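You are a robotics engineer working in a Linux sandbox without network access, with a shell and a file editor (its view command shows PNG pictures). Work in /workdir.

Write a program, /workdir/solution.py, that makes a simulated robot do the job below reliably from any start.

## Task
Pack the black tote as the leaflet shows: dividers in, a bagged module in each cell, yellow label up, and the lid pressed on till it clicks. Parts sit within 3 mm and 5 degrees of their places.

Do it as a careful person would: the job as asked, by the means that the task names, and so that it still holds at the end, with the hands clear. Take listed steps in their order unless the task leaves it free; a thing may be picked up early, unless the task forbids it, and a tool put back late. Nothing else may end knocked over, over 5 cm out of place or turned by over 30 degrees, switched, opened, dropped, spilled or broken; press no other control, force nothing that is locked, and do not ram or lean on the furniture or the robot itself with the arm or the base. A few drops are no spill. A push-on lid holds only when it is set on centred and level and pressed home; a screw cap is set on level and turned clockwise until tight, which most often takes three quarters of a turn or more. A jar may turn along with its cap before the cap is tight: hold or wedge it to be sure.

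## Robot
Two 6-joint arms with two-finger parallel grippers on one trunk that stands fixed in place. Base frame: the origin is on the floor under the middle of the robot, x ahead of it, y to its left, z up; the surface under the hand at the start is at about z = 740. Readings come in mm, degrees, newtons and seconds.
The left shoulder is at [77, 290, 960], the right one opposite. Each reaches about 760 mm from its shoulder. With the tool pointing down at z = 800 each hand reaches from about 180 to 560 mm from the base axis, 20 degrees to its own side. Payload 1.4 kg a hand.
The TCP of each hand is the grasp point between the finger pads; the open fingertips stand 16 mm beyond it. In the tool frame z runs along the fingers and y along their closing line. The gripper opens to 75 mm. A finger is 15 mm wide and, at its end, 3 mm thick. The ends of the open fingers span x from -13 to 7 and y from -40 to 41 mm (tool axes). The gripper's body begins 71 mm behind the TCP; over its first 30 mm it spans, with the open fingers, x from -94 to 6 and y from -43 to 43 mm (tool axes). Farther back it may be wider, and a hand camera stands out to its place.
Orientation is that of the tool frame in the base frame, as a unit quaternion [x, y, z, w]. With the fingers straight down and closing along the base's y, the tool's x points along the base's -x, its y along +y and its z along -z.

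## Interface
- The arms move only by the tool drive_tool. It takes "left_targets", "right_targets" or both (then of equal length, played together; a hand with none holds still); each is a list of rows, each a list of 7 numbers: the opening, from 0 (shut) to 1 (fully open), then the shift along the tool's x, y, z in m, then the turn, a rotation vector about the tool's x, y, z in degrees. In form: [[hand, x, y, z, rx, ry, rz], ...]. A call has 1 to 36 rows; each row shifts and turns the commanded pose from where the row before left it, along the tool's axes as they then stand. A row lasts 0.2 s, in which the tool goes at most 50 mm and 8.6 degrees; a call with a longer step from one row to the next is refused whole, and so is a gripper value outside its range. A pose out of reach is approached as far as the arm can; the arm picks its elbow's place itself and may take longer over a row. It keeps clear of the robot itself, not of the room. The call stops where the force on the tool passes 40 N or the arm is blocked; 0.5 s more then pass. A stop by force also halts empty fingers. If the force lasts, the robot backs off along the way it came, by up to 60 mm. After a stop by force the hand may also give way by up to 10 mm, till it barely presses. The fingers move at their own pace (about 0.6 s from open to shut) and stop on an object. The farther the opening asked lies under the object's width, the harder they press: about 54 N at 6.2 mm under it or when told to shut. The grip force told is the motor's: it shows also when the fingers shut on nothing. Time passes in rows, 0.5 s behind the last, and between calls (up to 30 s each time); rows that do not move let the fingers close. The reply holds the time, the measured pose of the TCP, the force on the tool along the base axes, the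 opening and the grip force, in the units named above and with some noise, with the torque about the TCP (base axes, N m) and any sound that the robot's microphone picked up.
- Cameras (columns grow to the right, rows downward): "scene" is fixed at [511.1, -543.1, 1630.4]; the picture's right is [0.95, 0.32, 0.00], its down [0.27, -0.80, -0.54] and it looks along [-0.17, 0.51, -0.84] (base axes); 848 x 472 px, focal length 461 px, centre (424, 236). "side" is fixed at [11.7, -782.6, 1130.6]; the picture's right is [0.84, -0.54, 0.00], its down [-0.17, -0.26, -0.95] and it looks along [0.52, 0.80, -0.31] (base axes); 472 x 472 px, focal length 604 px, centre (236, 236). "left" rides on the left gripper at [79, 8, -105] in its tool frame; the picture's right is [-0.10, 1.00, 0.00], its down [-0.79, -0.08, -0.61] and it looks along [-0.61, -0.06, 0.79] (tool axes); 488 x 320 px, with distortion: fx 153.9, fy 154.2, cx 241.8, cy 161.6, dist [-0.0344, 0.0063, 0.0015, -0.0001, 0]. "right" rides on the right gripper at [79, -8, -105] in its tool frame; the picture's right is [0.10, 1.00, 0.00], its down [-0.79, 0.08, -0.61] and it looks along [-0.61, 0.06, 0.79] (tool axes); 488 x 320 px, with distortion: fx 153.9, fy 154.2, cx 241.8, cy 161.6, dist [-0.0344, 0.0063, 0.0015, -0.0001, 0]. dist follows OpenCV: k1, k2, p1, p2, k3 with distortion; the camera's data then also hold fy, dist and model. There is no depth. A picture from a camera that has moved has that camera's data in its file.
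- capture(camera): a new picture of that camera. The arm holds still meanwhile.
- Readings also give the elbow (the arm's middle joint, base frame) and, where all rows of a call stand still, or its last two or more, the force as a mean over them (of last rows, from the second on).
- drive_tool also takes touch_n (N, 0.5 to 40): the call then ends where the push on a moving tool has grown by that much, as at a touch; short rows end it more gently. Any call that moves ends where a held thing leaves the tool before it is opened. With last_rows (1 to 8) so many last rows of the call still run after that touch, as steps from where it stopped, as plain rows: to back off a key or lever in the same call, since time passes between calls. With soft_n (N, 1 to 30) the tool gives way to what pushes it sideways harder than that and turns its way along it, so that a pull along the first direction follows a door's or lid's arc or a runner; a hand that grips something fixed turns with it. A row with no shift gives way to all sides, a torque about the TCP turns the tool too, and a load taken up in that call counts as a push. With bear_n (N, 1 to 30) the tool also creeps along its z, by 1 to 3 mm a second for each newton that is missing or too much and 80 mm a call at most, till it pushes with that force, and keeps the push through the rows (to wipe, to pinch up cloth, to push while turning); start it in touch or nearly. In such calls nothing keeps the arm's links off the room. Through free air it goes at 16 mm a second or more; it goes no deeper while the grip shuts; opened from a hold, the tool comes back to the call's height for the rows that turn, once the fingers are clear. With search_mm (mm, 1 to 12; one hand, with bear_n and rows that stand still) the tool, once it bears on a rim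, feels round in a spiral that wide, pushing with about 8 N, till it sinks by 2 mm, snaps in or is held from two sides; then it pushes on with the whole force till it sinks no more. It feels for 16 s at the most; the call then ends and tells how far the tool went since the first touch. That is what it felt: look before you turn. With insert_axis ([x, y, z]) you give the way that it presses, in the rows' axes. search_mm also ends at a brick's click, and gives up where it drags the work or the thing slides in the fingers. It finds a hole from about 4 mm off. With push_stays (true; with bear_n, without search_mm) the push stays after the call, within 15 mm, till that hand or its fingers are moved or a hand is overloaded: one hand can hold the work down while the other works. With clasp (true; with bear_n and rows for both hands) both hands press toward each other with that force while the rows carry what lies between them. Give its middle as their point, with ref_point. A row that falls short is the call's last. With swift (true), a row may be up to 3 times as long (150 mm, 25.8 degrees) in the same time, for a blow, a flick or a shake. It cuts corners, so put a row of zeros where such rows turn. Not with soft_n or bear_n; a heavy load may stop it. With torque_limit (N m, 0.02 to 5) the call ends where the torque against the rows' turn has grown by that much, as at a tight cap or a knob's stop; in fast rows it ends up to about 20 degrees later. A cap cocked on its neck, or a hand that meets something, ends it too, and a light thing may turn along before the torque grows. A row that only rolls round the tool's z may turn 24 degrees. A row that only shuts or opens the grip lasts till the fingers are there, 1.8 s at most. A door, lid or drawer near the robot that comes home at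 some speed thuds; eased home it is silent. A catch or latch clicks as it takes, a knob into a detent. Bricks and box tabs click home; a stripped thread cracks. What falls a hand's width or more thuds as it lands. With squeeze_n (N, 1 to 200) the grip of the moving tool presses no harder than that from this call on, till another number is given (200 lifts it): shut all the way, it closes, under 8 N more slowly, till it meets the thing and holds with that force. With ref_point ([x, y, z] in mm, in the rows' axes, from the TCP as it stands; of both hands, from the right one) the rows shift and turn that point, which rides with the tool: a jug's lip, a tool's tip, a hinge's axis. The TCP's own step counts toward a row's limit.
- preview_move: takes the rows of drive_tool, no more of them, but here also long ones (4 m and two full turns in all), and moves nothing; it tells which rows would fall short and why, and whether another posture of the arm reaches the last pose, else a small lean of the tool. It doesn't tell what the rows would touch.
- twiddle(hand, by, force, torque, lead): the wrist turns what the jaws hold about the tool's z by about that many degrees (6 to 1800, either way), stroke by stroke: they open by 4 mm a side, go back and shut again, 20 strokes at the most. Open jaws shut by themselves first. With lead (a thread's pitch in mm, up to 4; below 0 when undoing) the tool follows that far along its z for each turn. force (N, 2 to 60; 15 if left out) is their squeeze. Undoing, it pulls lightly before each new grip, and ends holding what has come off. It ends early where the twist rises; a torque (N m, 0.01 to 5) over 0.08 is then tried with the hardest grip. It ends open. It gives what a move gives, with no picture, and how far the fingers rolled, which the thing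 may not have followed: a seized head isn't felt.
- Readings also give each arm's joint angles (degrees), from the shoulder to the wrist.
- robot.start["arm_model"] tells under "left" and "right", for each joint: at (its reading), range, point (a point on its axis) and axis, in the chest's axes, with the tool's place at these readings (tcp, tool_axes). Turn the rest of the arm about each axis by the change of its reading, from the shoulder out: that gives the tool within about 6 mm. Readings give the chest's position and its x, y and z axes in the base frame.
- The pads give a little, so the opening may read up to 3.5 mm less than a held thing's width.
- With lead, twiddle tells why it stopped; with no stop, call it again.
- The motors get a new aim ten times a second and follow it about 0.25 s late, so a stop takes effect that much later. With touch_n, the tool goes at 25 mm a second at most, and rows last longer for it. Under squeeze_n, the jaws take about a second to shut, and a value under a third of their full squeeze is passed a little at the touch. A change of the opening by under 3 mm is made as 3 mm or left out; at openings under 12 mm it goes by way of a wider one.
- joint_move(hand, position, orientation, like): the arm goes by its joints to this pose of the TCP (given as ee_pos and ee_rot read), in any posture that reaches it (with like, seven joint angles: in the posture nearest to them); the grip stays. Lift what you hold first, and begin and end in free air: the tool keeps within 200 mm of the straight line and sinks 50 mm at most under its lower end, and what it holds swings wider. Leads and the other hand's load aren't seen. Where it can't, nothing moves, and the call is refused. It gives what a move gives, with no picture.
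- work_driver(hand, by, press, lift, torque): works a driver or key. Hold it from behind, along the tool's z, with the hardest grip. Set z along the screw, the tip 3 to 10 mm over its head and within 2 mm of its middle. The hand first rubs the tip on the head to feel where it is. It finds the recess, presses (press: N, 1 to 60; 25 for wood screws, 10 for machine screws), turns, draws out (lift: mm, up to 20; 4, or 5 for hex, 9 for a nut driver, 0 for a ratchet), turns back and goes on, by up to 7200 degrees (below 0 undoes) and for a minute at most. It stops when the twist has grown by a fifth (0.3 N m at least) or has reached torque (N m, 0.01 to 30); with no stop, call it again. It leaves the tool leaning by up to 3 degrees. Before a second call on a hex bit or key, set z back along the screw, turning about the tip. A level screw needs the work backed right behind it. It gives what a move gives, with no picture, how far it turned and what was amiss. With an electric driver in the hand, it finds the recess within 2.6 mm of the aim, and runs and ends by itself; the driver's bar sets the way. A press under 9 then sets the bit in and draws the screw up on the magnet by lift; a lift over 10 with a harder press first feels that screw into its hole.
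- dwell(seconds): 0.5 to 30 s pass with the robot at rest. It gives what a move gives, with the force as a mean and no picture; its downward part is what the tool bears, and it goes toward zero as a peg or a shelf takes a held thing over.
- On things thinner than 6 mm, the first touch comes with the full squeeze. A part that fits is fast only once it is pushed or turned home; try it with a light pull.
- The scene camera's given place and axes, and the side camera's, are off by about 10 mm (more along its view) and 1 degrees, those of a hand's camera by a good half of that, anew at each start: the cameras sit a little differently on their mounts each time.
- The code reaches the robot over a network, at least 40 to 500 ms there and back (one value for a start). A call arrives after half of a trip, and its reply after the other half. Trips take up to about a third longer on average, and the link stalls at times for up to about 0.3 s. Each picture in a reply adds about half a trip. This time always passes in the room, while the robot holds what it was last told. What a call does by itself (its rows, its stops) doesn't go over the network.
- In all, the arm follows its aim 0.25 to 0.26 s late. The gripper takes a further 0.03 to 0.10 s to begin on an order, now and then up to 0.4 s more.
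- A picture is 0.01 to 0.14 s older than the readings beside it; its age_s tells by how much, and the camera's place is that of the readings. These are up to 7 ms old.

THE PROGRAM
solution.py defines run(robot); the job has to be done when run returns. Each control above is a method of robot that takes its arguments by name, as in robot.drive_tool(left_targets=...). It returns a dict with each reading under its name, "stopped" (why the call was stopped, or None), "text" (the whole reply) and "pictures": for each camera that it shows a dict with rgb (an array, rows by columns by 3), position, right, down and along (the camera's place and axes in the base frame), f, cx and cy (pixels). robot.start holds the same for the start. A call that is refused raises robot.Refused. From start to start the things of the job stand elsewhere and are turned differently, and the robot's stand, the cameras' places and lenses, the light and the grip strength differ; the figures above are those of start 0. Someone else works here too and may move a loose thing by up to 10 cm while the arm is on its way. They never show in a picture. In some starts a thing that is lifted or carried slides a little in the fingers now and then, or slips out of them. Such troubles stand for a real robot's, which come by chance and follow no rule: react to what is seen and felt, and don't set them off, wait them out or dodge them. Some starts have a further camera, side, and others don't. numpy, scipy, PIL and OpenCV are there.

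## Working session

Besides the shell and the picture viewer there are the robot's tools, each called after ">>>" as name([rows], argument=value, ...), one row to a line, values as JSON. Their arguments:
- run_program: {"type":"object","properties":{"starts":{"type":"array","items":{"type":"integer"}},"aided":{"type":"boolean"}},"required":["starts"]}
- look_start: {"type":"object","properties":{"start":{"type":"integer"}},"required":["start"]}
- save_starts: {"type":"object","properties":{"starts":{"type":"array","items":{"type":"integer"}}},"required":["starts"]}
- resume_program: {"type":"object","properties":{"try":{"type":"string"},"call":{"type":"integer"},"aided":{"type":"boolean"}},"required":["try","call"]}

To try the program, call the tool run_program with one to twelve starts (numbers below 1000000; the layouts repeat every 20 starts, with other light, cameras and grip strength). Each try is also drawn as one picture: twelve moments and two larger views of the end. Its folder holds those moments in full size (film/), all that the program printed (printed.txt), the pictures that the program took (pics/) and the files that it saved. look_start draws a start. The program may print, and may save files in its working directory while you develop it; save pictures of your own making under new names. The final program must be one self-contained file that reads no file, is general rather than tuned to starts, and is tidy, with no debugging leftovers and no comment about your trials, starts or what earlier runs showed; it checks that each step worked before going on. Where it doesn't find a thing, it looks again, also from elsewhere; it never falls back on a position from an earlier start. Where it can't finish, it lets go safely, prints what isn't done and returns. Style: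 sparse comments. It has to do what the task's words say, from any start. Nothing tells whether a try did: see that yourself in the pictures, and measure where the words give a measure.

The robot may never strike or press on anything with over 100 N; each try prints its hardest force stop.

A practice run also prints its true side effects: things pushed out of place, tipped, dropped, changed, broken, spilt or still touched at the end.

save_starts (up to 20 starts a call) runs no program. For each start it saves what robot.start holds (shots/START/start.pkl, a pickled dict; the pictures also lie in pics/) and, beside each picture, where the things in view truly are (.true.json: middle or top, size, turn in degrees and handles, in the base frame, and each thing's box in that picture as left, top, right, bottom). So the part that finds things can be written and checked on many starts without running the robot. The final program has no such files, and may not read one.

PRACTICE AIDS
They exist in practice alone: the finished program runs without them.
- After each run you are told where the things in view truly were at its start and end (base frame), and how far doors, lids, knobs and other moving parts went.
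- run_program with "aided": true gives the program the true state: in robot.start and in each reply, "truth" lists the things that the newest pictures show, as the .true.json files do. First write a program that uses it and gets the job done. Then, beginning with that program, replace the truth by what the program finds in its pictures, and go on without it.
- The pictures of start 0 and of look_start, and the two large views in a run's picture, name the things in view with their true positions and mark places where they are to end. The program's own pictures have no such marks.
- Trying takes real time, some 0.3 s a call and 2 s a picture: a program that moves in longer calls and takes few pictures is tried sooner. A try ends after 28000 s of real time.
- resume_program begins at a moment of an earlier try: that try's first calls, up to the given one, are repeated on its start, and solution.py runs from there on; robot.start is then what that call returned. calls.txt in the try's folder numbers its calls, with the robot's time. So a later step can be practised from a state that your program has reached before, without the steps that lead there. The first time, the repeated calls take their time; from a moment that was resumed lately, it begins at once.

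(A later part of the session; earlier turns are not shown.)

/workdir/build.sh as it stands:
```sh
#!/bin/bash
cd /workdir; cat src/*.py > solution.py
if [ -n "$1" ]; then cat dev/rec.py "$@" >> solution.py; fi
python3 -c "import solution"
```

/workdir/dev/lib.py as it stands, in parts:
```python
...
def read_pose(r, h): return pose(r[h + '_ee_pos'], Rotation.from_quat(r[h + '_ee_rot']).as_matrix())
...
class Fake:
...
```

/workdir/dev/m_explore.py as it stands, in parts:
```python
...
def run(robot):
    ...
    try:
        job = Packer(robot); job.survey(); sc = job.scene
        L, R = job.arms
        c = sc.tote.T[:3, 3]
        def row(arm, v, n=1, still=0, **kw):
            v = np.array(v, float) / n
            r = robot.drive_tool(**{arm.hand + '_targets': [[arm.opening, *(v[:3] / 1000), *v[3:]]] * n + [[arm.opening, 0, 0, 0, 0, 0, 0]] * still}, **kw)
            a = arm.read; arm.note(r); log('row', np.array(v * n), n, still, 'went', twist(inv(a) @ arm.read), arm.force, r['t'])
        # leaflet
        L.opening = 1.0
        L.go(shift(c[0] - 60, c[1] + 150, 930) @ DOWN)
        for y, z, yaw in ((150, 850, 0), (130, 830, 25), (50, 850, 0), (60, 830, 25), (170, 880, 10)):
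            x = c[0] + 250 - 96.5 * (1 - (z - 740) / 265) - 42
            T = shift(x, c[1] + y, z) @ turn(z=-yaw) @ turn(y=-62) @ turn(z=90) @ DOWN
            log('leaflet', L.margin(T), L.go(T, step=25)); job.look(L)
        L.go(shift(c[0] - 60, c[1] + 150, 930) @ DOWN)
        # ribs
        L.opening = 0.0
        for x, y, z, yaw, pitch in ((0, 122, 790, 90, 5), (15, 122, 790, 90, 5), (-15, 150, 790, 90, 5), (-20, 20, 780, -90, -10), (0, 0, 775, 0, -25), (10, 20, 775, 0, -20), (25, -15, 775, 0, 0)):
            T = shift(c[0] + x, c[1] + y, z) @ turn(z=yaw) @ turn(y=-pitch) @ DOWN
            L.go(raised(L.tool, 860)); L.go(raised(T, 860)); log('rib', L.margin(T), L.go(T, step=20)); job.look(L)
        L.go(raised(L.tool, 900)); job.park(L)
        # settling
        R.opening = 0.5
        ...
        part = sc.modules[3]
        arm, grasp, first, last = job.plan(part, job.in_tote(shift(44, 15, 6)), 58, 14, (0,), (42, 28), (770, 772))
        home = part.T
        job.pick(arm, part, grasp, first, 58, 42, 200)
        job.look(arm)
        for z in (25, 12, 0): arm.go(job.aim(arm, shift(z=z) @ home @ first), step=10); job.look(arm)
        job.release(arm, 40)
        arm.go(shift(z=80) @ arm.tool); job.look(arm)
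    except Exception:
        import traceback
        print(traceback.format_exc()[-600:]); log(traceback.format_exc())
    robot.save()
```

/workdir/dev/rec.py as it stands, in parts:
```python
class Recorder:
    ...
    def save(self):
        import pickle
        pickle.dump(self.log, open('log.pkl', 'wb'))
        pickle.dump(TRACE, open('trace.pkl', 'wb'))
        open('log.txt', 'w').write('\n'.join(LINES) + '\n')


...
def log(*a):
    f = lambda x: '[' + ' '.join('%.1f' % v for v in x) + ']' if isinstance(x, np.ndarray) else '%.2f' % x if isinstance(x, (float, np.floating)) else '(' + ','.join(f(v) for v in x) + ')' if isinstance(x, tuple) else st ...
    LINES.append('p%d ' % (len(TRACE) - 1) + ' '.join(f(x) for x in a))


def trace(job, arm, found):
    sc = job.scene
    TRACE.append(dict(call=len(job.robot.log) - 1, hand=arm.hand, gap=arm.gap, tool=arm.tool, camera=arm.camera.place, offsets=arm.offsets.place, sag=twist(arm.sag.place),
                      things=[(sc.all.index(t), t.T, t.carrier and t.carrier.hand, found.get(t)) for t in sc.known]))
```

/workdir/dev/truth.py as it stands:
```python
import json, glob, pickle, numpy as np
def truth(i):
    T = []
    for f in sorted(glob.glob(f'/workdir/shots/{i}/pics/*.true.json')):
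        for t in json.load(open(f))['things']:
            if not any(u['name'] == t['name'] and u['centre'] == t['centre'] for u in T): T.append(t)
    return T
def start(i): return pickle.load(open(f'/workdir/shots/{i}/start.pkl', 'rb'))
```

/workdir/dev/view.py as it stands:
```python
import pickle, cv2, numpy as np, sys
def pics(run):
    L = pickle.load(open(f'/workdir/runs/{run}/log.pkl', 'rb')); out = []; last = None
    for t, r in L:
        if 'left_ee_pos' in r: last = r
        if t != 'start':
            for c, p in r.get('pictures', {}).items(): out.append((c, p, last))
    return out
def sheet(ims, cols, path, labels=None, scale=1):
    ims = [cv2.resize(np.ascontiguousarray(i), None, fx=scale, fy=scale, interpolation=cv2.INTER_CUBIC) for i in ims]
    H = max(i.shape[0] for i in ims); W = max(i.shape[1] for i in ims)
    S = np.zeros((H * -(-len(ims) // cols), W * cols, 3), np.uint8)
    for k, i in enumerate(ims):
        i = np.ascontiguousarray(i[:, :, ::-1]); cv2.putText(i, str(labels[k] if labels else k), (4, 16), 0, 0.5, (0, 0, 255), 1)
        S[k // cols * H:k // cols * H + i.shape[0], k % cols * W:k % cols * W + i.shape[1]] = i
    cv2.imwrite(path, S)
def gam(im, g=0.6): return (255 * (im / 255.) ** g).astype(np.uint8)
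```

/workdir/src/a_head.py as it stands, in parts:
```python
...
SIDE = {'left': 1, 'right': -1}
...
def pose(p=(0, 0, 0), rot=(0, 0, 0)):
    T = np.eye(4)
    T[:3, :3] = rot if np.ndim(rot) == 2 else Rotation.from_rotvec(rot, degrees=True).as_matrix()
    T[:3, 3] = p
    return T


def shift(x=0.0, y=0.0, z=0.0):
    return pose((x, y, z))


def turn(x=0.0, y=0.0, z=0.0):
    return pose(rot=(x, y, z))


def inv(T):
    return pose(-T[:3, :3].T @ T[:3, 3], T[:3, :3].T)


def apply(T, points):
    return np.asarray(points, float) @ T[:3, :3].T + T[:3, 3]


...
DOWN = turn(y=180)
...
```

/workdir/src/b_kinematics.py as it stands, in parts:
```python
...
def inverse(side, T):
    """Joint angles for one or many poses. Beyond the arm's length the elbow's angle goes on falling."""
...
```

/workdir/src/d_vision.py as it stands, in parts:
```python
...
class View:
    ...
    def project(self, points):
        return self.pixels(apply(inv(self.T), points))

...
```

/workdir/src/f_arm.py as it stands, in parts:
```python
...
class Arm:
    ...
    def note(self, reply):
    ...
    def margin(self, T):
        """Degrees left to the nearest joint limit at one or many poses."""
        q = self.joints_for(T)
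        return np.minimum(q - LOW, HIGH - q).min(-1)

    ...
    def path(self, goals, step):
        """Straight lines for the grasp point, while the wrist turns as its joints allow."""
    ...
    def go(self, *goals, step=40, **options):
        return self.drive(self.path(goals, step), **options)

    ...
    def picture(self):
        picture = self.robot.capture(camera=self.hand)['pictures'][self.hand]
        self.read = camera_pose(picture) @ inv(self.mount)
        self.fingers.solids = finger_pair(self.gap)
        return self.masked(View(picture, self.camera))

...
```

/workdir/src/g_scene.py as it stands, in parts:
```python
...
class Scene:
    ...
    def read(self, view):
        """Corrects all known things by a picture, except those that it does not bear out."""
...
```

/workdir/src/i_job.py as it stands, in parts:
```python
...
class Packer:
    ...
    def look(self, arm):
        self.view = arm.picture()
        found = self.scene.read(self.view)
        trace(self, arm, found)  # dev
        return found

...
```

```bash
cd /workdir && grep -v search runs/008_start7/log.txt | sed 's/^p[0-9]* row //' | cut -c1-140 | awk 'NR<=26 || /^p/'; python3 - <<'EOF'
import re,numpy as np
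rows=[l for l in open('/workdir/runs/008_start7/log.txt') if ' row ' in l][-60:]
for a in range(6):
    out=[]
    for l in rows[10*a:10*a+10]:
        g=[np.array(x.split(),float) for x in re.findall(r'\[([^\]]*)\]',l)]
        o=np.delete(g[1],a)
        out.append('%+.1f>%+.1f(%.1f)'%(g[0][a],g[1][a],abs(o).max()))
    print(a,' '.join(out))
EOF
python3 dev/show.py 008 /tmp/a.png 4 5 6 7 8 9 10 11 12 13 14 15 -r -s 1 -n 4
```

```text
p-1 fingers True
p1 fingers True
p3 leaflet 20.12 None
p4 leaflet 34.85 None
p5 leaflet 13.51 None
p6 leaflet 30.71 None
p7 leaflet 28.37 None
p8 rib 4.62 None
p9 rib 5.46 None
p10 rib 7.70 None
p11 rib 10.31 None
p12 rib -47.13 None
p13 rib -38.89 None
p14 rib -23.40 None
[0.0 0.0 0.0 0.0 0.0 0.0] 1 0 went [-0.4 0.1 -0.1 0.0 0.0 0.0] [-2.5 -3.1 -1.4] 113.10
[0.0 0.0 0.0 0.0 0.0 0.0] 1 0 went [0.0 0.0 0.0 0.0 0.0 0.0] [-2.0 -2.1 -0.6] 114.20
[0.0 0.0 0.0 0.0 0.0 0.0] 1 0 went [-0.1 -0.1 0.0 0.0 0.0 0.0] [-2.0 -2.7 -0.7] 115.30
[0.0 0.0 20.0 0.0 0.0 0.0] 2 0 went [-2.5 -0.9 16.5 0.1 -0.2 -0.3] [-1.3 -2.0 1.3] 116.60
[0.0 0.0 0.0 0.0 0.0 0.0] 1 0 went [0.2 -0.1 -0.1 0.0 0.0 0.0] [0.3 0.1 0.6] 117.70
[0.0 0.0 0.0 0.0 0.0 0.0] 1 0 went [0.0 0.0 0.1 0.0 0.0 0.0] [0.6 -0.1 0.7] 118.80
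[0.0 0.0 0.0 0.0 0.0 0.0] 1 0 went [0.0 0.1 0.1 0.0 0.0 0.0] [0.7 0.2 0.2] 119.90
[0.0 0.0 -20.0 0.0 0.0 0.0] 2 0 went [1.7 1.7 -12.1 -0.7 0.6 0.2] [-0.6 0.3 -0.3] 121.20
[0.0 0.0 0.0 0.0 0.0 0.0] 1 0 went [-0.3 0.2 0.3 0.0 0.0 0.0] [-1.0 -0.6 -0.5] 122.30
[0.0 0.0 0.0 0.0 0.0 0.0] 1 0 went [-0.0 0.0 -0.1 0.0 0.0 0.0] [-1.1 -0.4 0.0] 123.40
[0.0 0.0 20.0 0.0 0.0 0.0] 2 3 went [-1.1 -2.1 12.2 0.6 -0.5 -0.3] [-1.6 -0.7 -0.5] 125.30
[0.0 0.0 0.0 0.0 0.0 0.0] 1 0 went [0.0 0.0 0.0 0.0 0.0 0.0] [0.1 0.3 0.1] 126.50
p15 plan module right pitch,offset,lean,tilt (0,0,0.00,0.00) 0 0
p16 at part (49,49) [270.1 -332.9 745.0]
p17 down None [-1.5 -1.5 -1.3 0.2 -0.3 0.0]
p17 gripped 20.30 51.40 [-1.7 -0.4 0.5] [-1.0 -1.1 0.4 0.3 -0.3 -0.1]
p17 lifted 20.30 [-0.9 0.4 -2.5] None
0 +1.0>+0.4(1.1) +1.0>+0.2(0.2) +1.0>+0.5(0.9) +1.0>+1.9(0.4) -1.0>-0.4(0.2) -1.0>-1.4(1.6) -1.0>-1.0(0.6) -1.0>-1.2(1.1) +3.0>+2.9(2.1) -3.0>-1.7(0.9)
1 +1.0>-0.1(0.1) +1.0>+0.4(0.3) +1.0>+0.9(0.9) +1.0>+1.1(0.4) -1.0>+0.0(0.0) -1.0>-1.3(1.3) -1.0>-1.1(1.2) -1.0>-0.0(0.1) +3.0>+0.5(0.6) -3.0>-1.3(0.4)
2 +1.0>+0.0(0.2) +1.0>+0.0(0.1) +1.0>+0.2(0.6) +1.0>+1.3(0.1) -1.0>+0.7(0.5) -1.0>-0.1(0.1) -1.0>-0.4(0.3) -1.0>-1.1(0.5) +3.0>+0.4(0.5) -3.0>-0.3(0.5)
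3 +0.5>-0.2(0.8) +0.5>+0.2(2.0) +0.5>+0.6(0.5) +0.5>+0.0(0.1) -0.5>+0.0(0.0) -0.5>-0.2(0.7) -0.5>-0.1(1.1) -0.5>-0.6(1.3) +1.5>+0.6(4.2) -1.5>-0.4(4.8)
4 +0.5>+0.3(0.3) +0.5>+0.5(0.2) +0.5>+0.2(0.4) +0.5>+0.7(0.6) -0.5>-0.1(0.5) -0.5>-0.2(2.1) -0.5>-0.4(1.4) -0.5>-0.3(0.8) +1.5>+0.7(4.0) -1.5>-0.8(3.9)
5 +0.5>+0.2(0.7) +0.5>+0.3(1.6) +0.5>+0.6(0.7) +0.5>+0.4(0.5) -0.5>+0.0(0.2) -0.5>-0.3(0.3) -0.5>-0.5(0.3) -0.5>-0.6(0.4) +1.5>+0.9(0.7) -1.5>-0.8(0.9)
```

View /tmp/a.png

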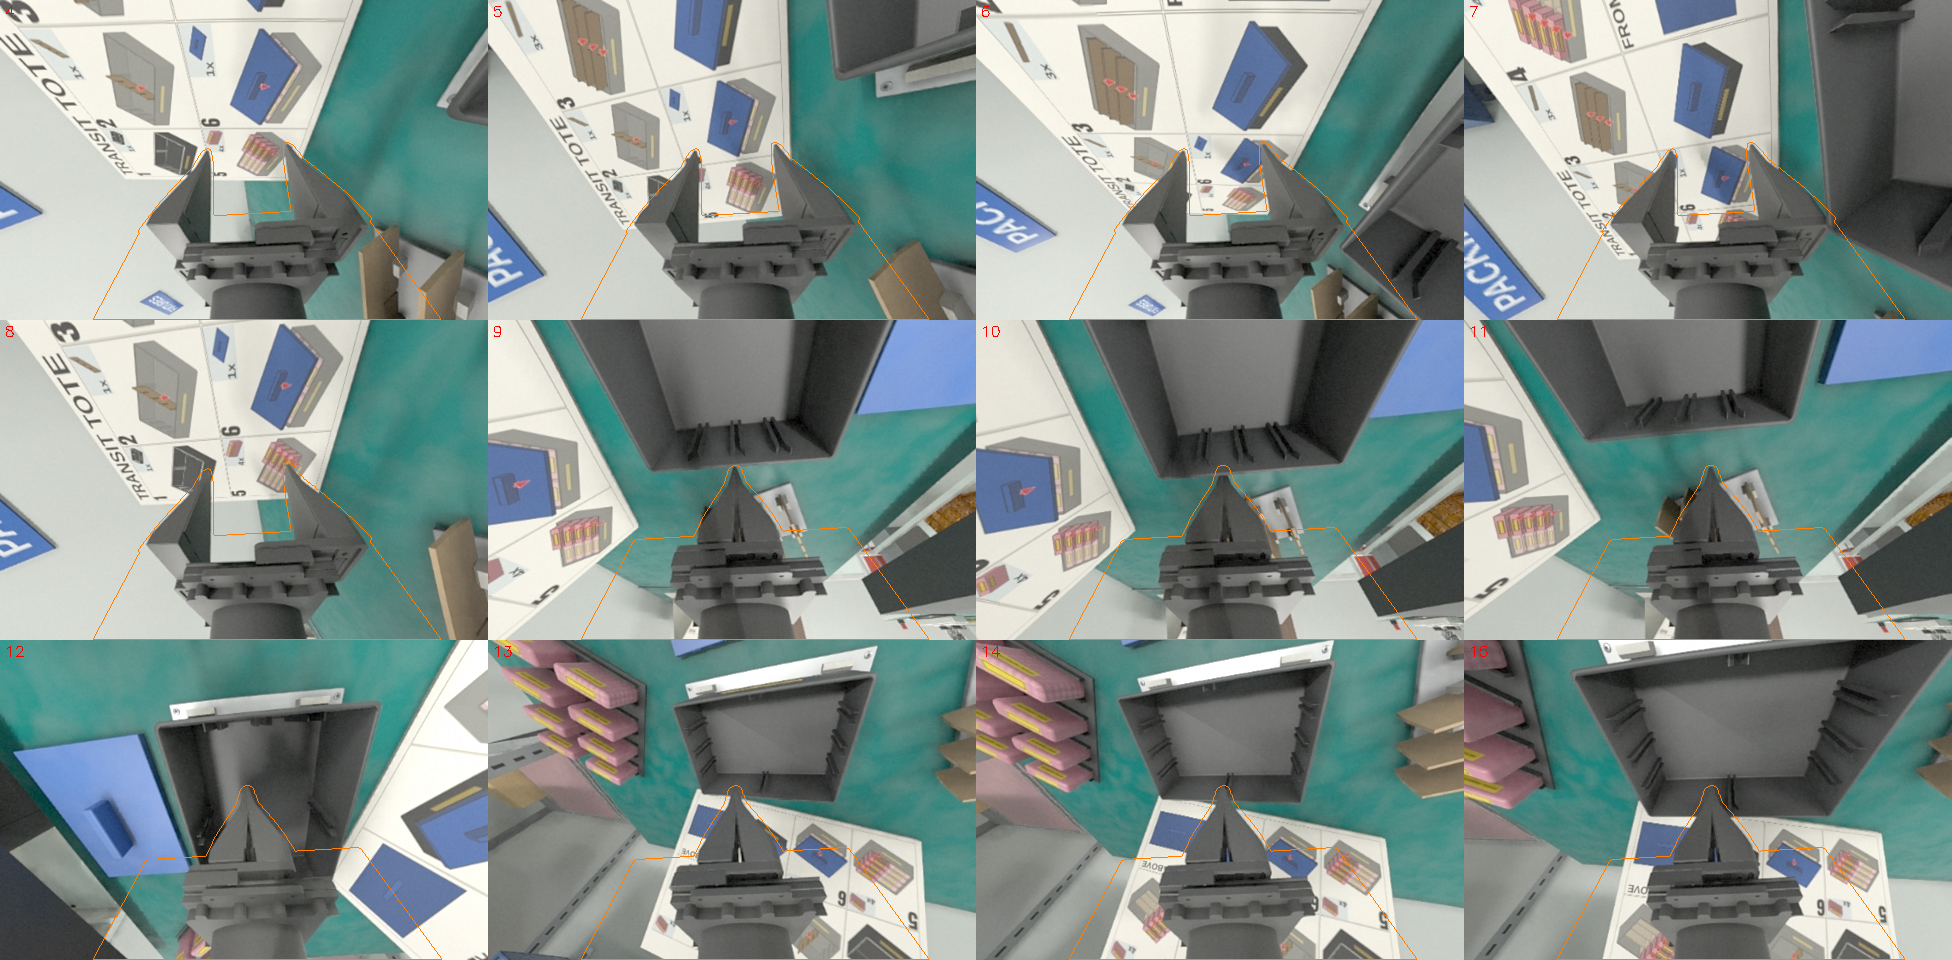

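```bash
cd /workdir && cat > dev/dead.py <<'EOF'
import sys; sys.path.insert(0,'/workdir/dev')
from lib import *
def series(run, hand):
    F = Fake(run); side = SIDE[hand]; r0 = F.start
    cmd = read_pose(r0, hand); out=[]
    q0 = np.delete(r0[hand+'_joint angles'],2)
    for c,(n, r) in enumerate(F.L[1:],1):
        if n[0] != 'drive_tool' or hand+'_targets' not in n[1]: continue
        if r['stopped'] or 'out of reach' in r['text']: break
        qs=[inverse(side,cmd)]
        for row in n[1][hand+'_targets']:
            cmd = cmd @ pose(np.array(row[1:4])*1000, row[4:]); qs.append(inverse(side,cmd))
        qs=np.array(qs); q = np.delete(r[hand+'_joint angles'],2); qr = inverse(side, read_pose(r,hand))
        out.append((c, qs, qr, q, np.array(r[hand+'_force']), np.array(r[hand+'_wrist_torque'])))
    return out
if __name__=='__main__':
    S=series('008_start7','right'); prev=None
    for c,qs,qr,q,f,t in S[:62]:
        if prev is not None: print(c, 'dcmd', (qs[-1]-qs[0]).round(1), 'dq', (q-prev).round(1), 'lag', (qs[-1]-q).round(2))
        prev=q
EOF
python3 dev/dead.py | sed 's/  */ /g' | awk 'NR<=50'
```

```text
3 dcmd [ 50.6 16.8 -27.2 1.1 3.5 50.3] dq [ 50.2 16.6 -27.1 1.3 2.7 49.8] lag [ 0.4 0.3 -0.55 0.28 0.33 0.32]
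5 dcmd [0. 0. 0. 0. 0. 0.] dq [ 0.2 0.1 -0.1 0. 0. 0.1] lag [ 0.2 0.2 -0.45 0.28 0.33 0.22]
7 dcmd [-14.9 -3.4 9.6 -19.9 1.2 -15.3] dq [-14.3 -3. 8.8 -19.3 1.6 -14.4] lag [-0.45 -0.24 0.32 -0.29 -0.07 -0.72]
9 dcmd [-35.9 -12.1 17.6 18.6 -3.7 -35.6] dq [-36.3 -12.4 17.8 18.2 -3.6 -36.2] lag [-0.1 0.09 0.12 0.08 -0.21 -0.12]
59 dcmd [ 65.3 56.4 -57.6 -4.9 -8.5 -24.3] dq [ 65.1 55.5 -55.9 -5.8 -8.3 -24.1] lag [ 0.15 0.98 -1.58 0.95 -0.4 -0.37]
60 dcmd [0. 0. 0. 0. 0. 0.] dq [ 0.1 0. -0.1 -0.1 -0.1 0. ] lag [ 0.05 0.98 -1.48 1.05 -0.3 -0.37]
61 dcmd [0. 0. 0. 0. 0. 0.] dq [0. 0. 0. 0. 0. 0.] lag [ 0.05 0.98 -1.48 1.05 -0.3 -0.37]
62 dcmd [0. 0. 0. 0. 0. 0.] dq [0. 0. 0. 0. 0. 0.] lag [ 0.05 0.98 -1.48 1.05 -0.3 -0.37]
63 dcmd [ 0.3 0.8 3.2 -3.9 0. 0.3] dq [ 0.4 1. 1.8 -3.1 0. 0.1] lag [-0.04 0.73 -0.13 0.2 -0.27 -0.15]
64 dcmd [0. 0. 0. 0. 0. 0.] dq [0. 0. 0.1 0.1 0. 0. ] lag [-0.04 0.73 -0.23 0.1 -0.27 -0.15]
65 dcmd [0. 0. 0. 0. 0. 0.] dq [0. 0. 0. 0. 0. 0.] lag [-0.04 0.73 -0.23 0.1 -0.27 -0.15]
66 dcmd [0. 0. 0. 0. 0. 0.] dq [0. 0. 0. 0. 0. 0.] lag [-0.04 0.73 -0.23 0.1 -0.27 -0.15]
67 dcmd [-0.3 -0.8 -3.2 3.9 -0. -0.3] dq [-0.3 0. -2.7 3.6 0. -0.1] lag [-0.05 -0.02 -0.68 0.45 -0.3 -0.37]
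68 dcmd [0. 0. 0. 0. 0. 0.] dq [0.1 0. 0. 0. 0. 0. ] lag [-0.15 -0.02 -0.68 0.45 -0.3 -0.37]
69 dcmd [0. 0. 0. 0. 0. 0.] dq [0. 0. 0. 0. 0. 0.] lag [-0.15 -0.02 -0.68 0.45 -0.3 -0.37]
70 dcmd [ 0.3 0.8 3.2 -3.9 0. 0.3] dq [ 0.2 0.1 2.5 -3.4 0. 0. ] lag [-0.04 0.63 -0.03 -0.1 -0.27 -0.05]
71 dcmd [0. 0. 0. 0. 0. 0.] dq [0. 0.1 0. 0. 0. 0. ] lag [-0.04 0.53 -0.03 -0.1 -0.27 -0.05]
72 dcmd [0. 0. 0. 0. 0. 0.] dq [0. 0. 0. 0. 0. 0.] lag [-0.04 0.53 -0.03 -0.1 -0.27 -0.05]
73 dcmd [0. 0. 0. 0. 0. 0.] dq [0. 0. 0. 0. 0. 0.] lag [-0.04 0.53 -0.03 -0.1 -0.27 -0.05]
74 dcmd [-0.3 -0.8 -3.2 3.9 -0. -0.3] dq [-0.2 -0.1 -2.3 3.3 0. 0. ] lag [-0.15 -0.12 -0.88 0.55 -0.3 -0.37]
75 dcmd [0. 0. 0. 0. 0. 0.] dq [0. 0. 0. 0. 0. 0.] lag [-0.15 -0.12 -0.88 0.55 -0.3 -0.37]
76 dcmd [0. 0. 0. 0. 0. 0.] dq [0. 0. 0. 0. 0. 0.] lag [-0.15 -0.12 -0.88 0.55 -0.3 -0.37]
77 dcmd [-0.1 -0.2 0.4 -0.2 -0. -0.1] dq [-0.1 -0.2 0. 0. 0. -0.1] lag [-0.15 -0.11 -0.5 0.38 -0.31 -0.36]
78 dcmd [-0.1 -0.2 0.4 -0.2 -0. -0.1] dq [ 0. 0.1 0. 0. 0. -0.1] lag [-0.24 -0.41 -0.13 0.2 -0.32 -0.35]
79 dcmd [-0.1 -0.2 0.4 -0.2 -0. -0.1] dq [-0.1 -0.3 0.4 -0.2 0. -0.1] lag [-0.23 -0.3 -0.16 0.24 -0.33 -0.35]
80 dcmd [-0.1 -0.2 0.4 -0.2 -0. -0.1] dq [-0.1 -0.3 0.5 -0.1 0. -0.1] lag [-0.23 -0.18 -0.29 0.17 -0.33 -0.34]
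81 dcmd [ 0.1 0.2 -0.4 0.2 0. 0.1] dq [ 0. 0. -0.1 0. 0. 0. ] lag [-0.13 0. -0.56 0.34 -0.33 -0.25]
82 dcmd [ 0.1 0.2 -0.4 0.2 0. 0.1] dq [ 0.1 0. -0.5 0.2 0. 0. ] lag [-0.14 0.19 -0.43 0.3 -0.32 -0.15]
83 dcmd [ 0.1 0.2 -0.4 0.2 0. 0.1] dq [ 0. 0. -0.1 0. 0. 0. ] lag [-0.05 0.39 -0.7 0.48 -0.31 -0.06]
84 dcmd [ 0.1 0.2 -0.4 0.2 0. 0.1] dq [ 0.1 0.1 -0.5 0.1 0. 0.1] lag [-0.05 0.48 -0.58 0.55 -0.3 -0.07]
85 dcmd [-0.3 -0.6 1.1 -0.5 -0. -0.3] dq [-0.2 -0.1 0.7 -0.2 0. -0.1] lag [-0.13 0. -0.16 0.24 -0.33 -0.25]
86 dcmd [ 0.3 0.6 -1.1 0.5 0. 0.3] dq [ 0.2 0.1 -0.2 0.2 0. 0.1] lag [-0.05 0.48 -1.08 0.55 -0.3 -0.07]
87 dcmd [ 0.1 -0.3 0.5 -0.2 0. 0.1] dq [0. 0. 0. 0. 0. 0.] lag [ 0.02 0.22 -0.63 0.34 -0.29 0.01]
88 dcmd [ 0.1 -0.3 0.4 -0.2 0. 0.1] dq [ 0. -0.1 0. 0. 0. 0.1] lag [ 0.1 0.07 -0.18 0.14 -0.29 -0.01]
89 dcmd [ 0.1 -0.3 0.4 -0.2 0. 0.1] dq [ 0.1 -0.1 0.4 -0.2 0. 0. ] lag [ 0.07 -0.08 -0.14 0.14 -0.28 0.06]
90 dcmd [ 0.1 -0.2 0.4 -0.2 0. 0.1] dq [ 0. -0.2 0.5 -0.1 0. 0.1] lag [ 0.15 -0.13 -0.2 0.04 -0.27 0.04]
91 dcmd [-0.1 0.2 -0.4 0.2 -0. -0.1] dq [ 0. 0. -0.1 0. 0. 0. ] lag [ 0.07 0.12 -0.54 0.24 -0.28 -0.04]
92 dcmd [-0.1 0.3 -0.4 0.2 -0. -0.1] dq [ 0. 0.1 -0.4 0.1 0. 0. ] lag [-0. 0.27 -0.58 0.34 -0.29 -0.11]
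93 dcmd [-0.1 0.3 -0.4 0.2 -0. -0.1] dq [-0.1 0. -0.3 0.1 0. -0.1] lag [ 0.02 0.52 -0.73 0.44 -0.29 -0.09]
94 dcmd [-0.1 0.3 -0.5 0.2 -0. -0.1] dq [0. 0. 0. 0. 0. 0.] lag [-0.05 0.78 -1.18 0.65 -0.3 -0.17]
95 dcmd [ 0.2 -0.8 1.3 -0.6 0. 0.2] dq [ 0.1 0. 0.1 -0.1 0. 0.1] lag [ 0.07 0.02 0.06 0.14 -0.28 -0.04]
96 dcmd [-0.2 0.8 -1.3 0.6 -0. -0.2] dq [-0.1 0.2 -0.6 0.2 0. 0. ] lag [-0.05 0.58 -0.68 0.55 -0.3 -0.27]
97 dcmd [ 0. 0. 0.2 -0.2 0. 0. ] dq [0. 0. 0.1 0. 0. 0. ] lag [-0.04 0.61 -0.61 0.34 -0.3 -0.25]
98 dcmd [ 0. 0. 0.2 -0.2 0. 0. ] dq [ 0.1 0. 0. -0.1 0. 0. ] lag [-0.12 0.64 -0.43 0.24 -0.3 -0.23]
99 dcmd [ 0. 0. 0.2 -0.2 0. 0. ] dq [-0.1 0. 0. -0.1 0. 0. ] lag [-0.01 0.67 -0.26 0.14 -0.3 -0.22]
100 dcmd [ 0. 0. 0.2 -0.2 0. 0. ] dq [ 0.1 0.2 0. -0.1 0. 0. ] lag [-0.09 0.5 -0.09 0.04 -0.29 -0.2 ]
101 dcmd [-0. -0. -0.2 0.2 -0. -0. ] dq [-0.1 0. 0.2 -0.1 0. 0. ] lag [-0.01 0.47 -0.46 0.34 -0.3 -0.22]
102 dcmd [-0. -0. -0.2 0.2 -0. -0. ] dq [0.1 0. 0. 0. 0. 0. ] lag [-0.12 0.44 -0.63 0.54 -0.3 -0.23]
103 dcmd [-0. -0. -0.2 0.2 -0. -0. ] dq [-0.1 0. -0.1 0.2 0. 0. ] lag [-0.04 0.41 -0.71 0.54 -0.3 -0.25]
104 dcmd [-0. -0. -0.2 0.2 -0. -0. ] dq [ 0. 0. -0.3 0.2 0. 0. ] lag [-0.05 0.38 -0.58 0.55 -0.3 -0.27]
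```

```bash
cd /workdir && cat > /tmp/t.py <<'EOF'
import sys; sys.path.insert(0,'/workdir/dev')
from lib import *
F = Fake('008_start7'); TR = pickle.load(open('/workdir/runs/008_start7/trace.pkl','rb'))
def view_of(i):
    t=TR[i]; sc=Scene(F); arm=[x for x in sc.arms if x.hand==t['hand']][0]
    last=[r for n,r in F.L[:t['call']] if 'left_ee_pos' in r][-1]
    for x in sc.arms: x.note(last)
    F.now=F.L[t['call']][1]; arm.camera.place=t['camera']; arm.offsets.place=t['offsets']; arm.sag.place=pose(t['sag'][:3],t['sag'][3:])
    v=arm.picture(); T=[T for k,T,c,f in t['things'] if k==1][0]; print(i,[f for k,T,c,f in t['things'] if k==1], apply(inv(T),v.T[:3,3]))
    return v,T
def rect(v,T,o,ex,ey,nx,ny,S=12):
    g=np.array(o)+(np.arange(nx*S)[None,:,None]/S)*np.array(ex)+(np.arange(ny*S)[:,None,None]/S)*np.array(ey)
    uv=v.project(apply(T,g)).astype(np.float32)
    im=cv2.remap(cv2.GaussianBlur(v.rgb,(0,0),0.5),uv,None,cv2.INTER_CUBIC).mean(2)
    im=np.clip(im/np.percentile(im,85)*200,0,255).astype(np.uint8); im=np.dstack([im]*3)
    for k in range(0,nx+1,5): im[:8,k*S:k*S+1]=(255,0,0)
    for k in range(0,ny+1,5): im[k*S:k*S+1,:8]=(255,0,0)
    return im
ims=[]
for i in (9,10,11):
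    v,T=view_of(i); s=np.sign(apply(inv(T),[430,100,740])[0])
    ims.append(rect(v,T,(s*84.5,-45,72),(0,1,0),(0,0,-1),90,70,7))
for i in (9,10,11):
    v,T=view_of(i)
    ims.append(rect(v,T,(s*70,-45,7),(0,1,0),(s,0,0),90,30,7))
sheet(ims,3,'/tmp/a.png')
v,T=view_of(7)
cv2.imwrite('/tmp/b.png',cv2.resize(np.clip(v.rgb[0:320,340:488,::-1]*3.5,0,255).astype(np.uint8),None,fx=3,fy=3,interpolation=cv2.INTER_CUBIC))
EOF
python3 /tmp/t.py
python3 - <<'EOF'
s=open('/workdir/dev/m_explore.py').read()
a=s.index("        # leaflet"); b=s.index("    except Exception")
s=s[:a]+'''        L.opening = 1.0
        L.go(shift(c[0] - 60, c[1] + 150, 930) @ DOWN)
        for y, z, yaw, back in ((60, 830, 15, 40), (70, 820, 25, 36), (50, 815, 30, 34), (80, 840, 25, 34), (40, 830, 30, 32)):
            x = c[0] + 250 - 96.5 * (1 - (z - 740) / 265) - back
            T = shift(x, c[1] + y, z) @ turn(z=-yaw) @ turn(y=-62) @ turn(z=-90) @ DOWN
            log('leaflet', L.margin(T), L.go(T, step=25)); job.look(L)
'''+s[b:]
open('/workdir/dev/m_explore.py','w').write(s)
EOF
./build.sh dev/m_explore.py
```

```text
9 [(111, 161)] [-29.15   0.15 156.07]
10 [(141, 165)] [-24.82  14.46 152.17]
11 [(104, 152)] [-54.57 -16.17 157.45]
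9 [(111, 161)] [-29.15   0.15 156.07]
10 [(141, 165)] [-24.82  14.46 152.17]
11 [(104, 152)] [-54.57 -16.17 157.45]
7 [(97, 103)] [-21.13  20.76 138.35]
```

View /tmp/a.png

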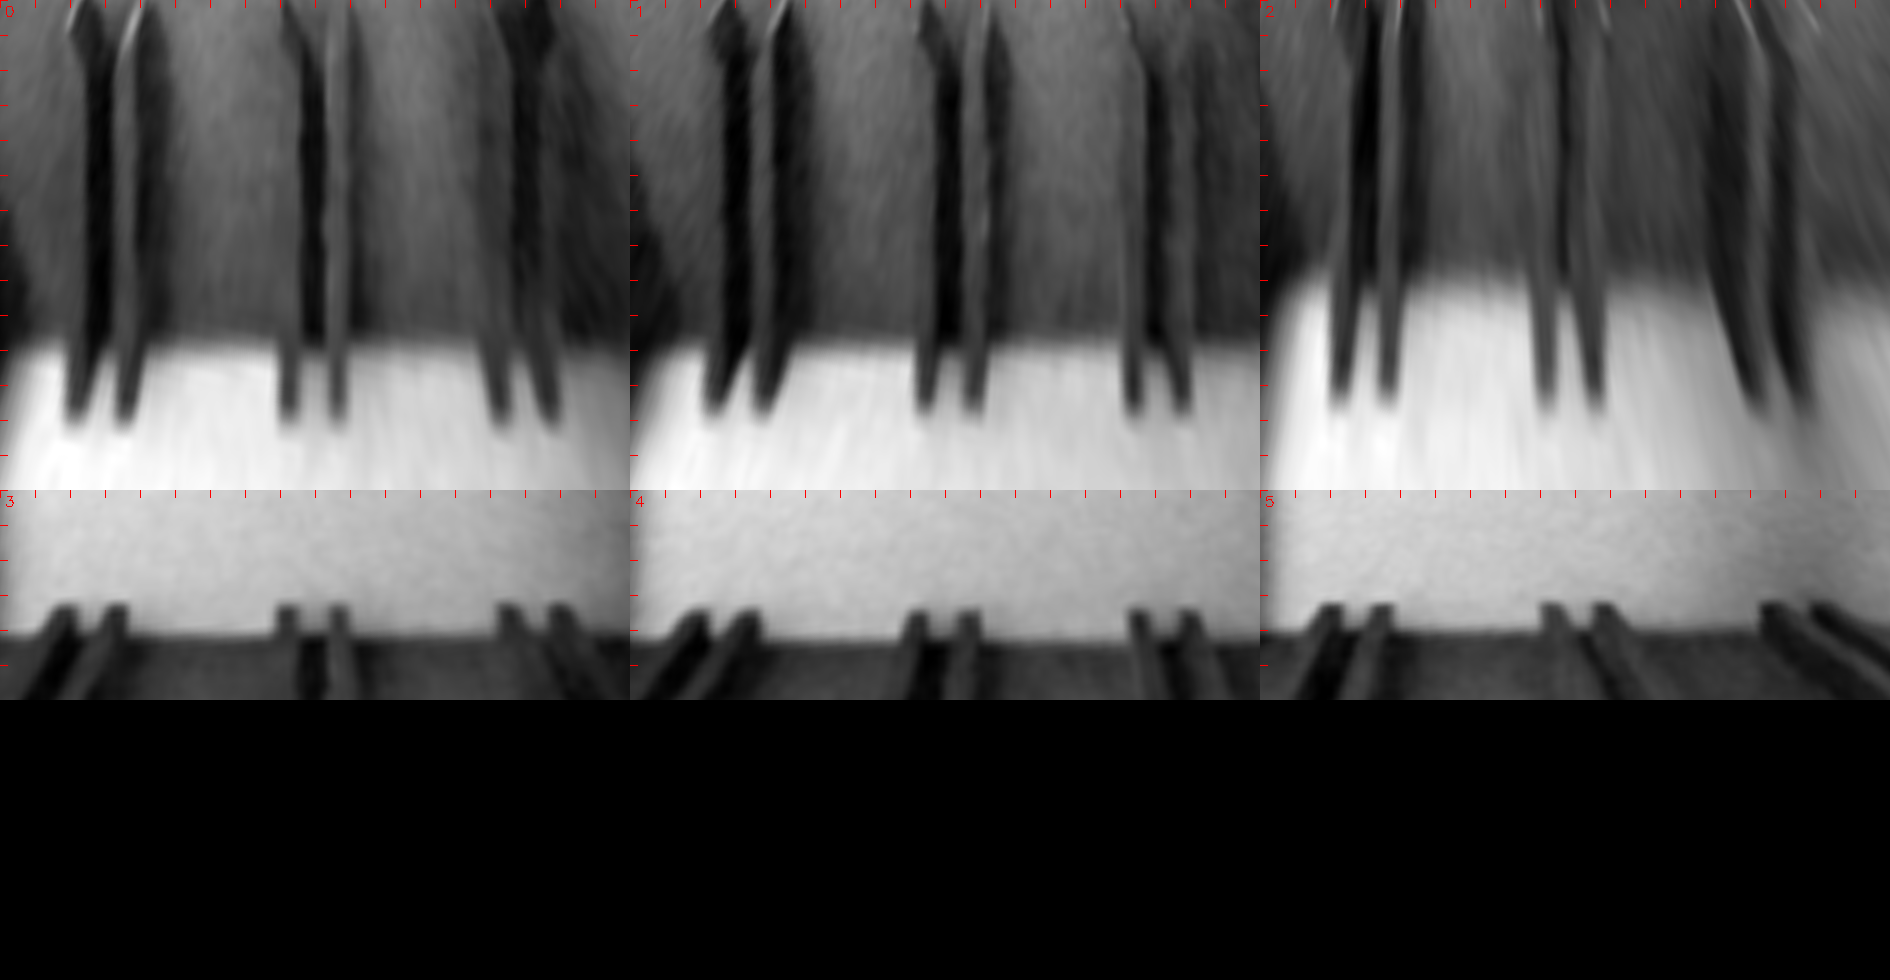

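>>> run_program(starts=[7], aided=true)

```text
start 7: the program ran to its end; ended at 52 s after 27 calls; force stops 0; side effects: tote is still touched; picture: runs/009_start7/film.png
truly, at the start (base frame, mm): short divider middle [350.0, 227.0, 772.0], turned -67.0 degrees; long divider middle [386.0, 242.0, 772.0], turned -67.0 degrees; long divider middle [419.0, 257.0, 772.0], turned -67.0 degrees; long divider middle [452.0, 271.0, 772.0], turned -67.0 degrees; bagged module middle [329.0, -246.0, 774.0], turned -125.0 degrees; bagged module middle [373.0, -278.0, 774.0], turned -125.0 degrees; bagged module middle [417.0, -309.0, 774.0], turned -125.0 degrees; bagged module middle [461.0, -340.0, 774.0], turned -125.0 degrees; bagged module middle [269.0, -331.0, 774.0], turned -125.0 degrees; bagged module middle [313.0, -362.0, 774.0], turned -125.0 degrees; bagged module middle [357.0, -394.0, 774.0], turned -125.0 degrees; bagged module middle [401.0, -425.0, 774.0], turned -125.0 degrees; blue lid middle [253.0, -31.0, 758.0], turned -89.0 degrees; black tote middle [430.0, -20.0, 777.0], turned -90.0 degrees; bag holder middle [365.0, -336.0, 747.0], turned -125.0 degrees; divider holder middle [402.0, 249.0, 751.0], turned -67.0 degrees
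truly, at the end (base frame, mm): short divider middle [350.0, 227.0, 772.0], turned -67.0 degrees; long divider middle [386.0, 242.0, 772.0], turned -67.0 degrees; long divider middle [419.0, 257.0, 772.0], turned -67.0 degrees; long divider middle [452.0, 271.0, 772.0], turned -67.0 degrees; bagged module middle [329.0, -246.0, 774.0], turned -125.0 degrees; bagged module middle [373.0, -278.0, 774.0], turned -125.0 degrees; bagged module middle [417.0, -309.0, 774.0], turned -125.0 degrees; bagged module middle [461.0, -340.0, 774.0], turned -125.0 degrees; bagged module middle [269.0, -331.0, 774.0], turned -125.0 degrees; bagged module middle [313.0, -362.0, 774.0], turned -125.0 degrees; bagged module middle [357.0, -394.0, 774.0], turned -125.0 degrees; bagged module middle [401.0, -425.0, 774.0], turned -125.0 degrees; blue lid middle [253.0, -31.0, 758.0], turned -89.0 degrees; tote leaflet middle [670.0, 17.0, 873.0], turned -102.0 degrees; black tote middle [435.0, -19.0, 786.0], turned -90.0 degrees; bag holder middle [365.0, -336.0, 747.0], turned -125.0 degrees
```

```bash
cd /workdir && sed -i 's/(s\*84.5,-45,72),(0,1,0),(0,0,-1),90,70,7/(s*86,-45,85),(0,1,0),(0,0,-1),90,45,7/; s/^for i in (9,10,11):\n    v,T=view_of(i)$//' /tmp/t.py && python3 - <<'EOF'
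s=open('/tmp/t.py').read()
a=s.index("for i in (9,10,11):\n    v,T=view_of(i)\n")
s=s[:a]+'''
v,T=view_of(7)
for sx in (1,):
    y=np.sign(apply(inv(T),[600,-20,740])[1])
    ims.append(rect(v,T,(-20,-y*56.5,85),(1,0,0),(0,0,-1),40,45,7))
    ims.append(rect(v,T,(-20,y*56.5,85),(1,0,0),(0,0,-1),40,45,7))
v,T=view_of(15)
ims.append(rect(v,T,(s*86,-45,85),(0,1,0),(0,0,-1),90,45,7))
sheet(ims,3,'/tmp/b.png')
'''
exec(s)
EOF
python3 dev/show.py 009 /tmp/a.png 4 5 6 7 8 -r -s 1 -n 3
```

```text
9 [(111, 161)] [-29.15   0.15 156.07]
10 [(141, 165)] [-24.82  14.46 152.17]
11 [(104, 152)] [-54.57 -16.17 157.45]
7 [(97, 103)] [-21.13  20.76 138.35]
15 [(115, 226)] [  8.11 -62.03 171.46]<string>:15: RuntimeWarning: invalid value encountered in divide
<string>:15: RuntimeWarning: invalid value encountered in cast
```

View /tmp/b.png

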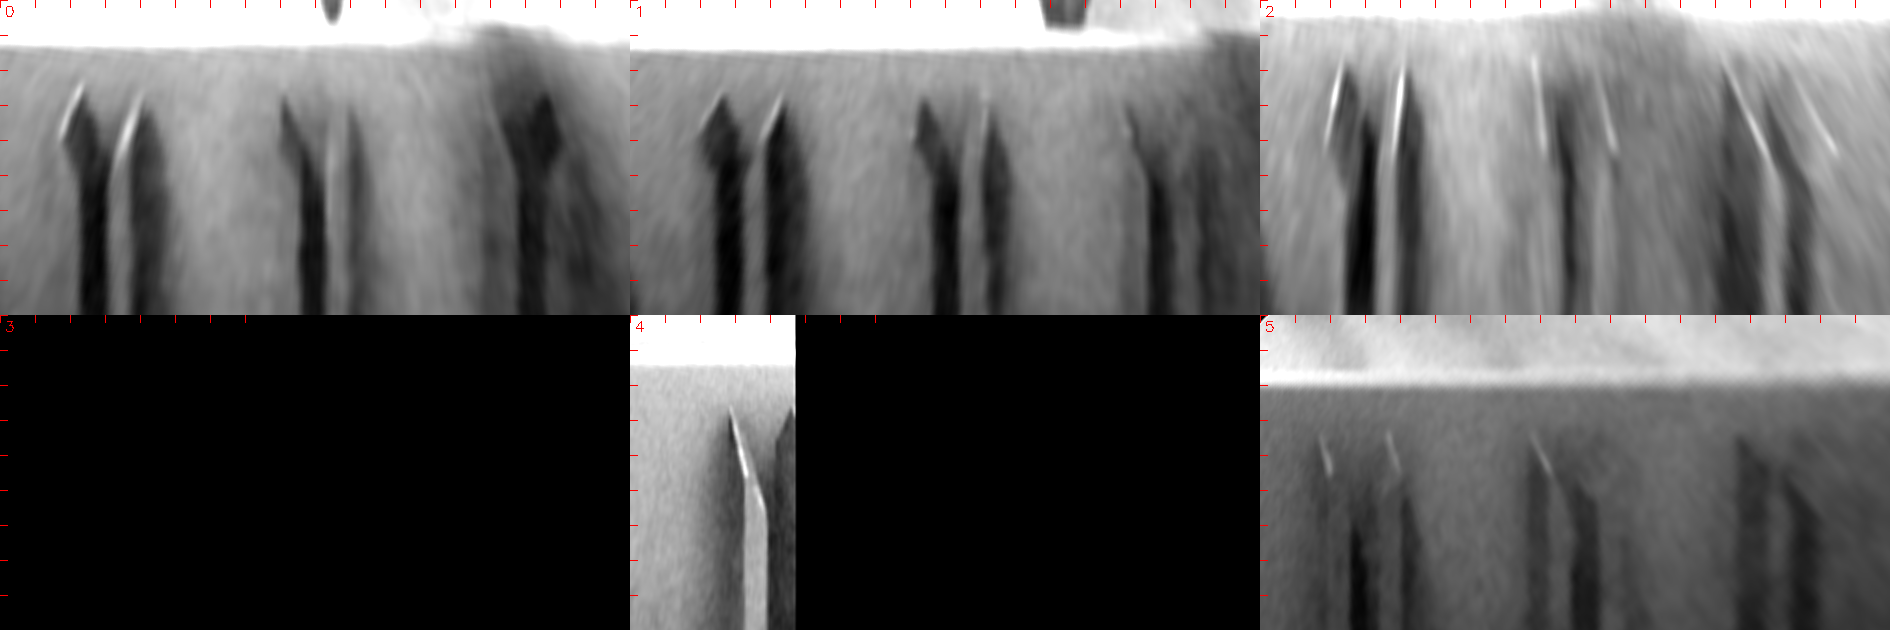

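View /tmp/a.png

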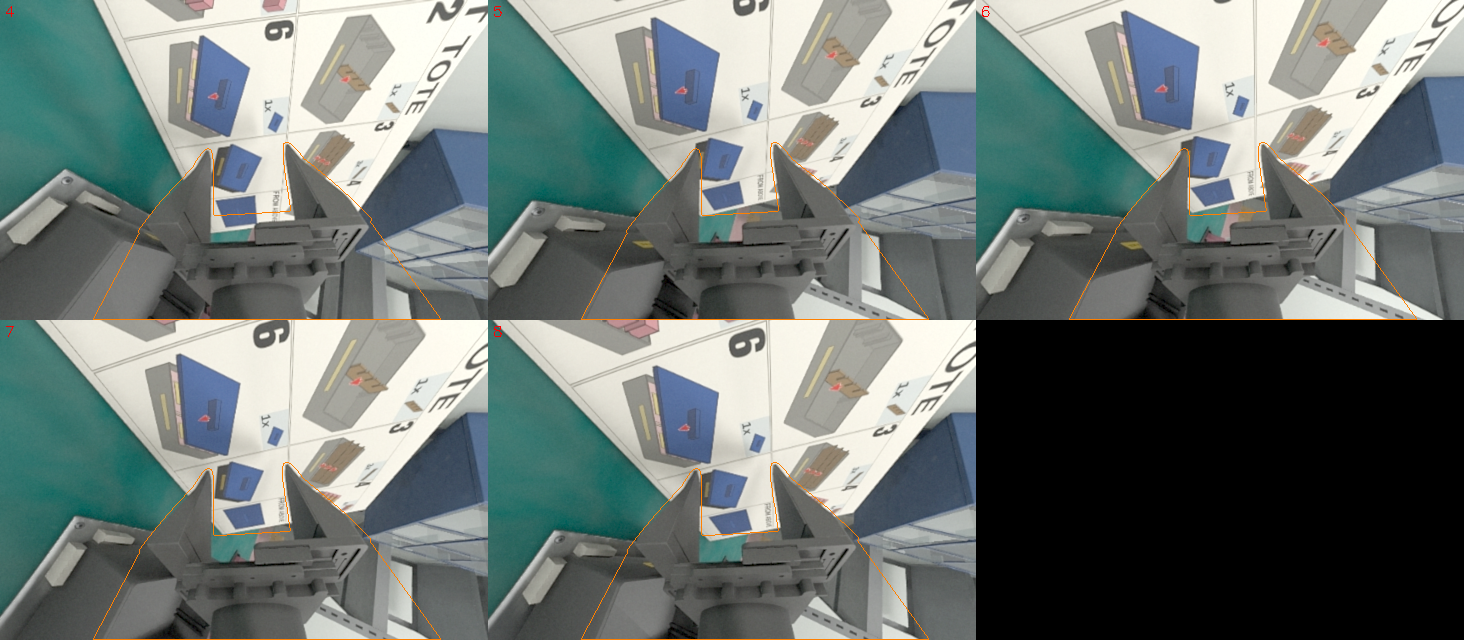

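```bash
cd /workdir && cat > /tmp/t.py <<'EOF'
import sys; sys.path.insert(0,'/workdir/dev')
from lib import *
F = Fake('009_start7'); TR = pickle.load(open('/workdir/runs/009_start7/trace.pkl','rb'))
ims=[]
Lf=shift(670,17,740)@turn(z=-12)@shift(x=-96.5)@turn(y=np.degrees(np.arctan2(96.5,265)))
for i in (5,6,7,8):
    t=TR[i]; sc=Scene(F); arm=[x for x in sc.arms if x.hand==t['hand']][0]
    last=[r for n,r in F.L[:t['call']] if 'left_ee_pos' in r][-1]
    for x in sc.arms: x.note(last)
    F.now=F.L[t['call']][1]; arm.camera.place=t['camera']; arm.offsets.place=t['offsets']; arm.sag.place=pose(t['sag'][:3],t['sag'][3:])
    v=arm.picture(); S=9
    g=np.array([0,112,110.])+(np.arange(110*S)[None,:,None]/S)*np.array([0,-1,0])+(np.arange(95*S)[:,None,None]/S)*np.array([0,0,-1])
    uv=v.project(apply(Lf,g)).astype(np.float32)
    ims.append(cv2.remap(v.rgb,uv,None,cv2.INTER_CUBIC).clip(0,255))
ref=ims[1].mean(2).astype(np.float32); acc=[ims[1]]
for im in ims[:1]+ims[2:]:
    H=np.eye(3,dtype=np.float32)
    for b in (15,6,2):
        _,H=cv2.findTransformECC(cv2.GaussianBlur(ref,(0,0),b),cv2.GaussianBlur(im.mean(2).astype(np.float32),(0,0),b),H,cv2.MOTION_HOMOGRAPHY,(3,60,1e-5),None,1)
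    acc.append(cv2.warpPerspective(im,H,ref.shape[::-1],flags=cv2.INTER_LINEAR|cv2.WARP_INVERSE_MAP))
m=np.mean(acc,0); m=m+1.2*(m-cv2.GaussianBlur(m,(0,0),5))
np.save('/tmp/m.npy',m); cv2.imwrite('/tmp/a.png',cv2.resize(m.clip(0,255)[:,:,::-1],None,fx=1.5,fy=1.5))
EOF
python3 /tmp/t.py
```

```text
[ WARN:0@5.481] global loadsave.cpp:1063 imwrite_ Unsupported depth image for selected encoder is fallbacked to CV_8U.
```

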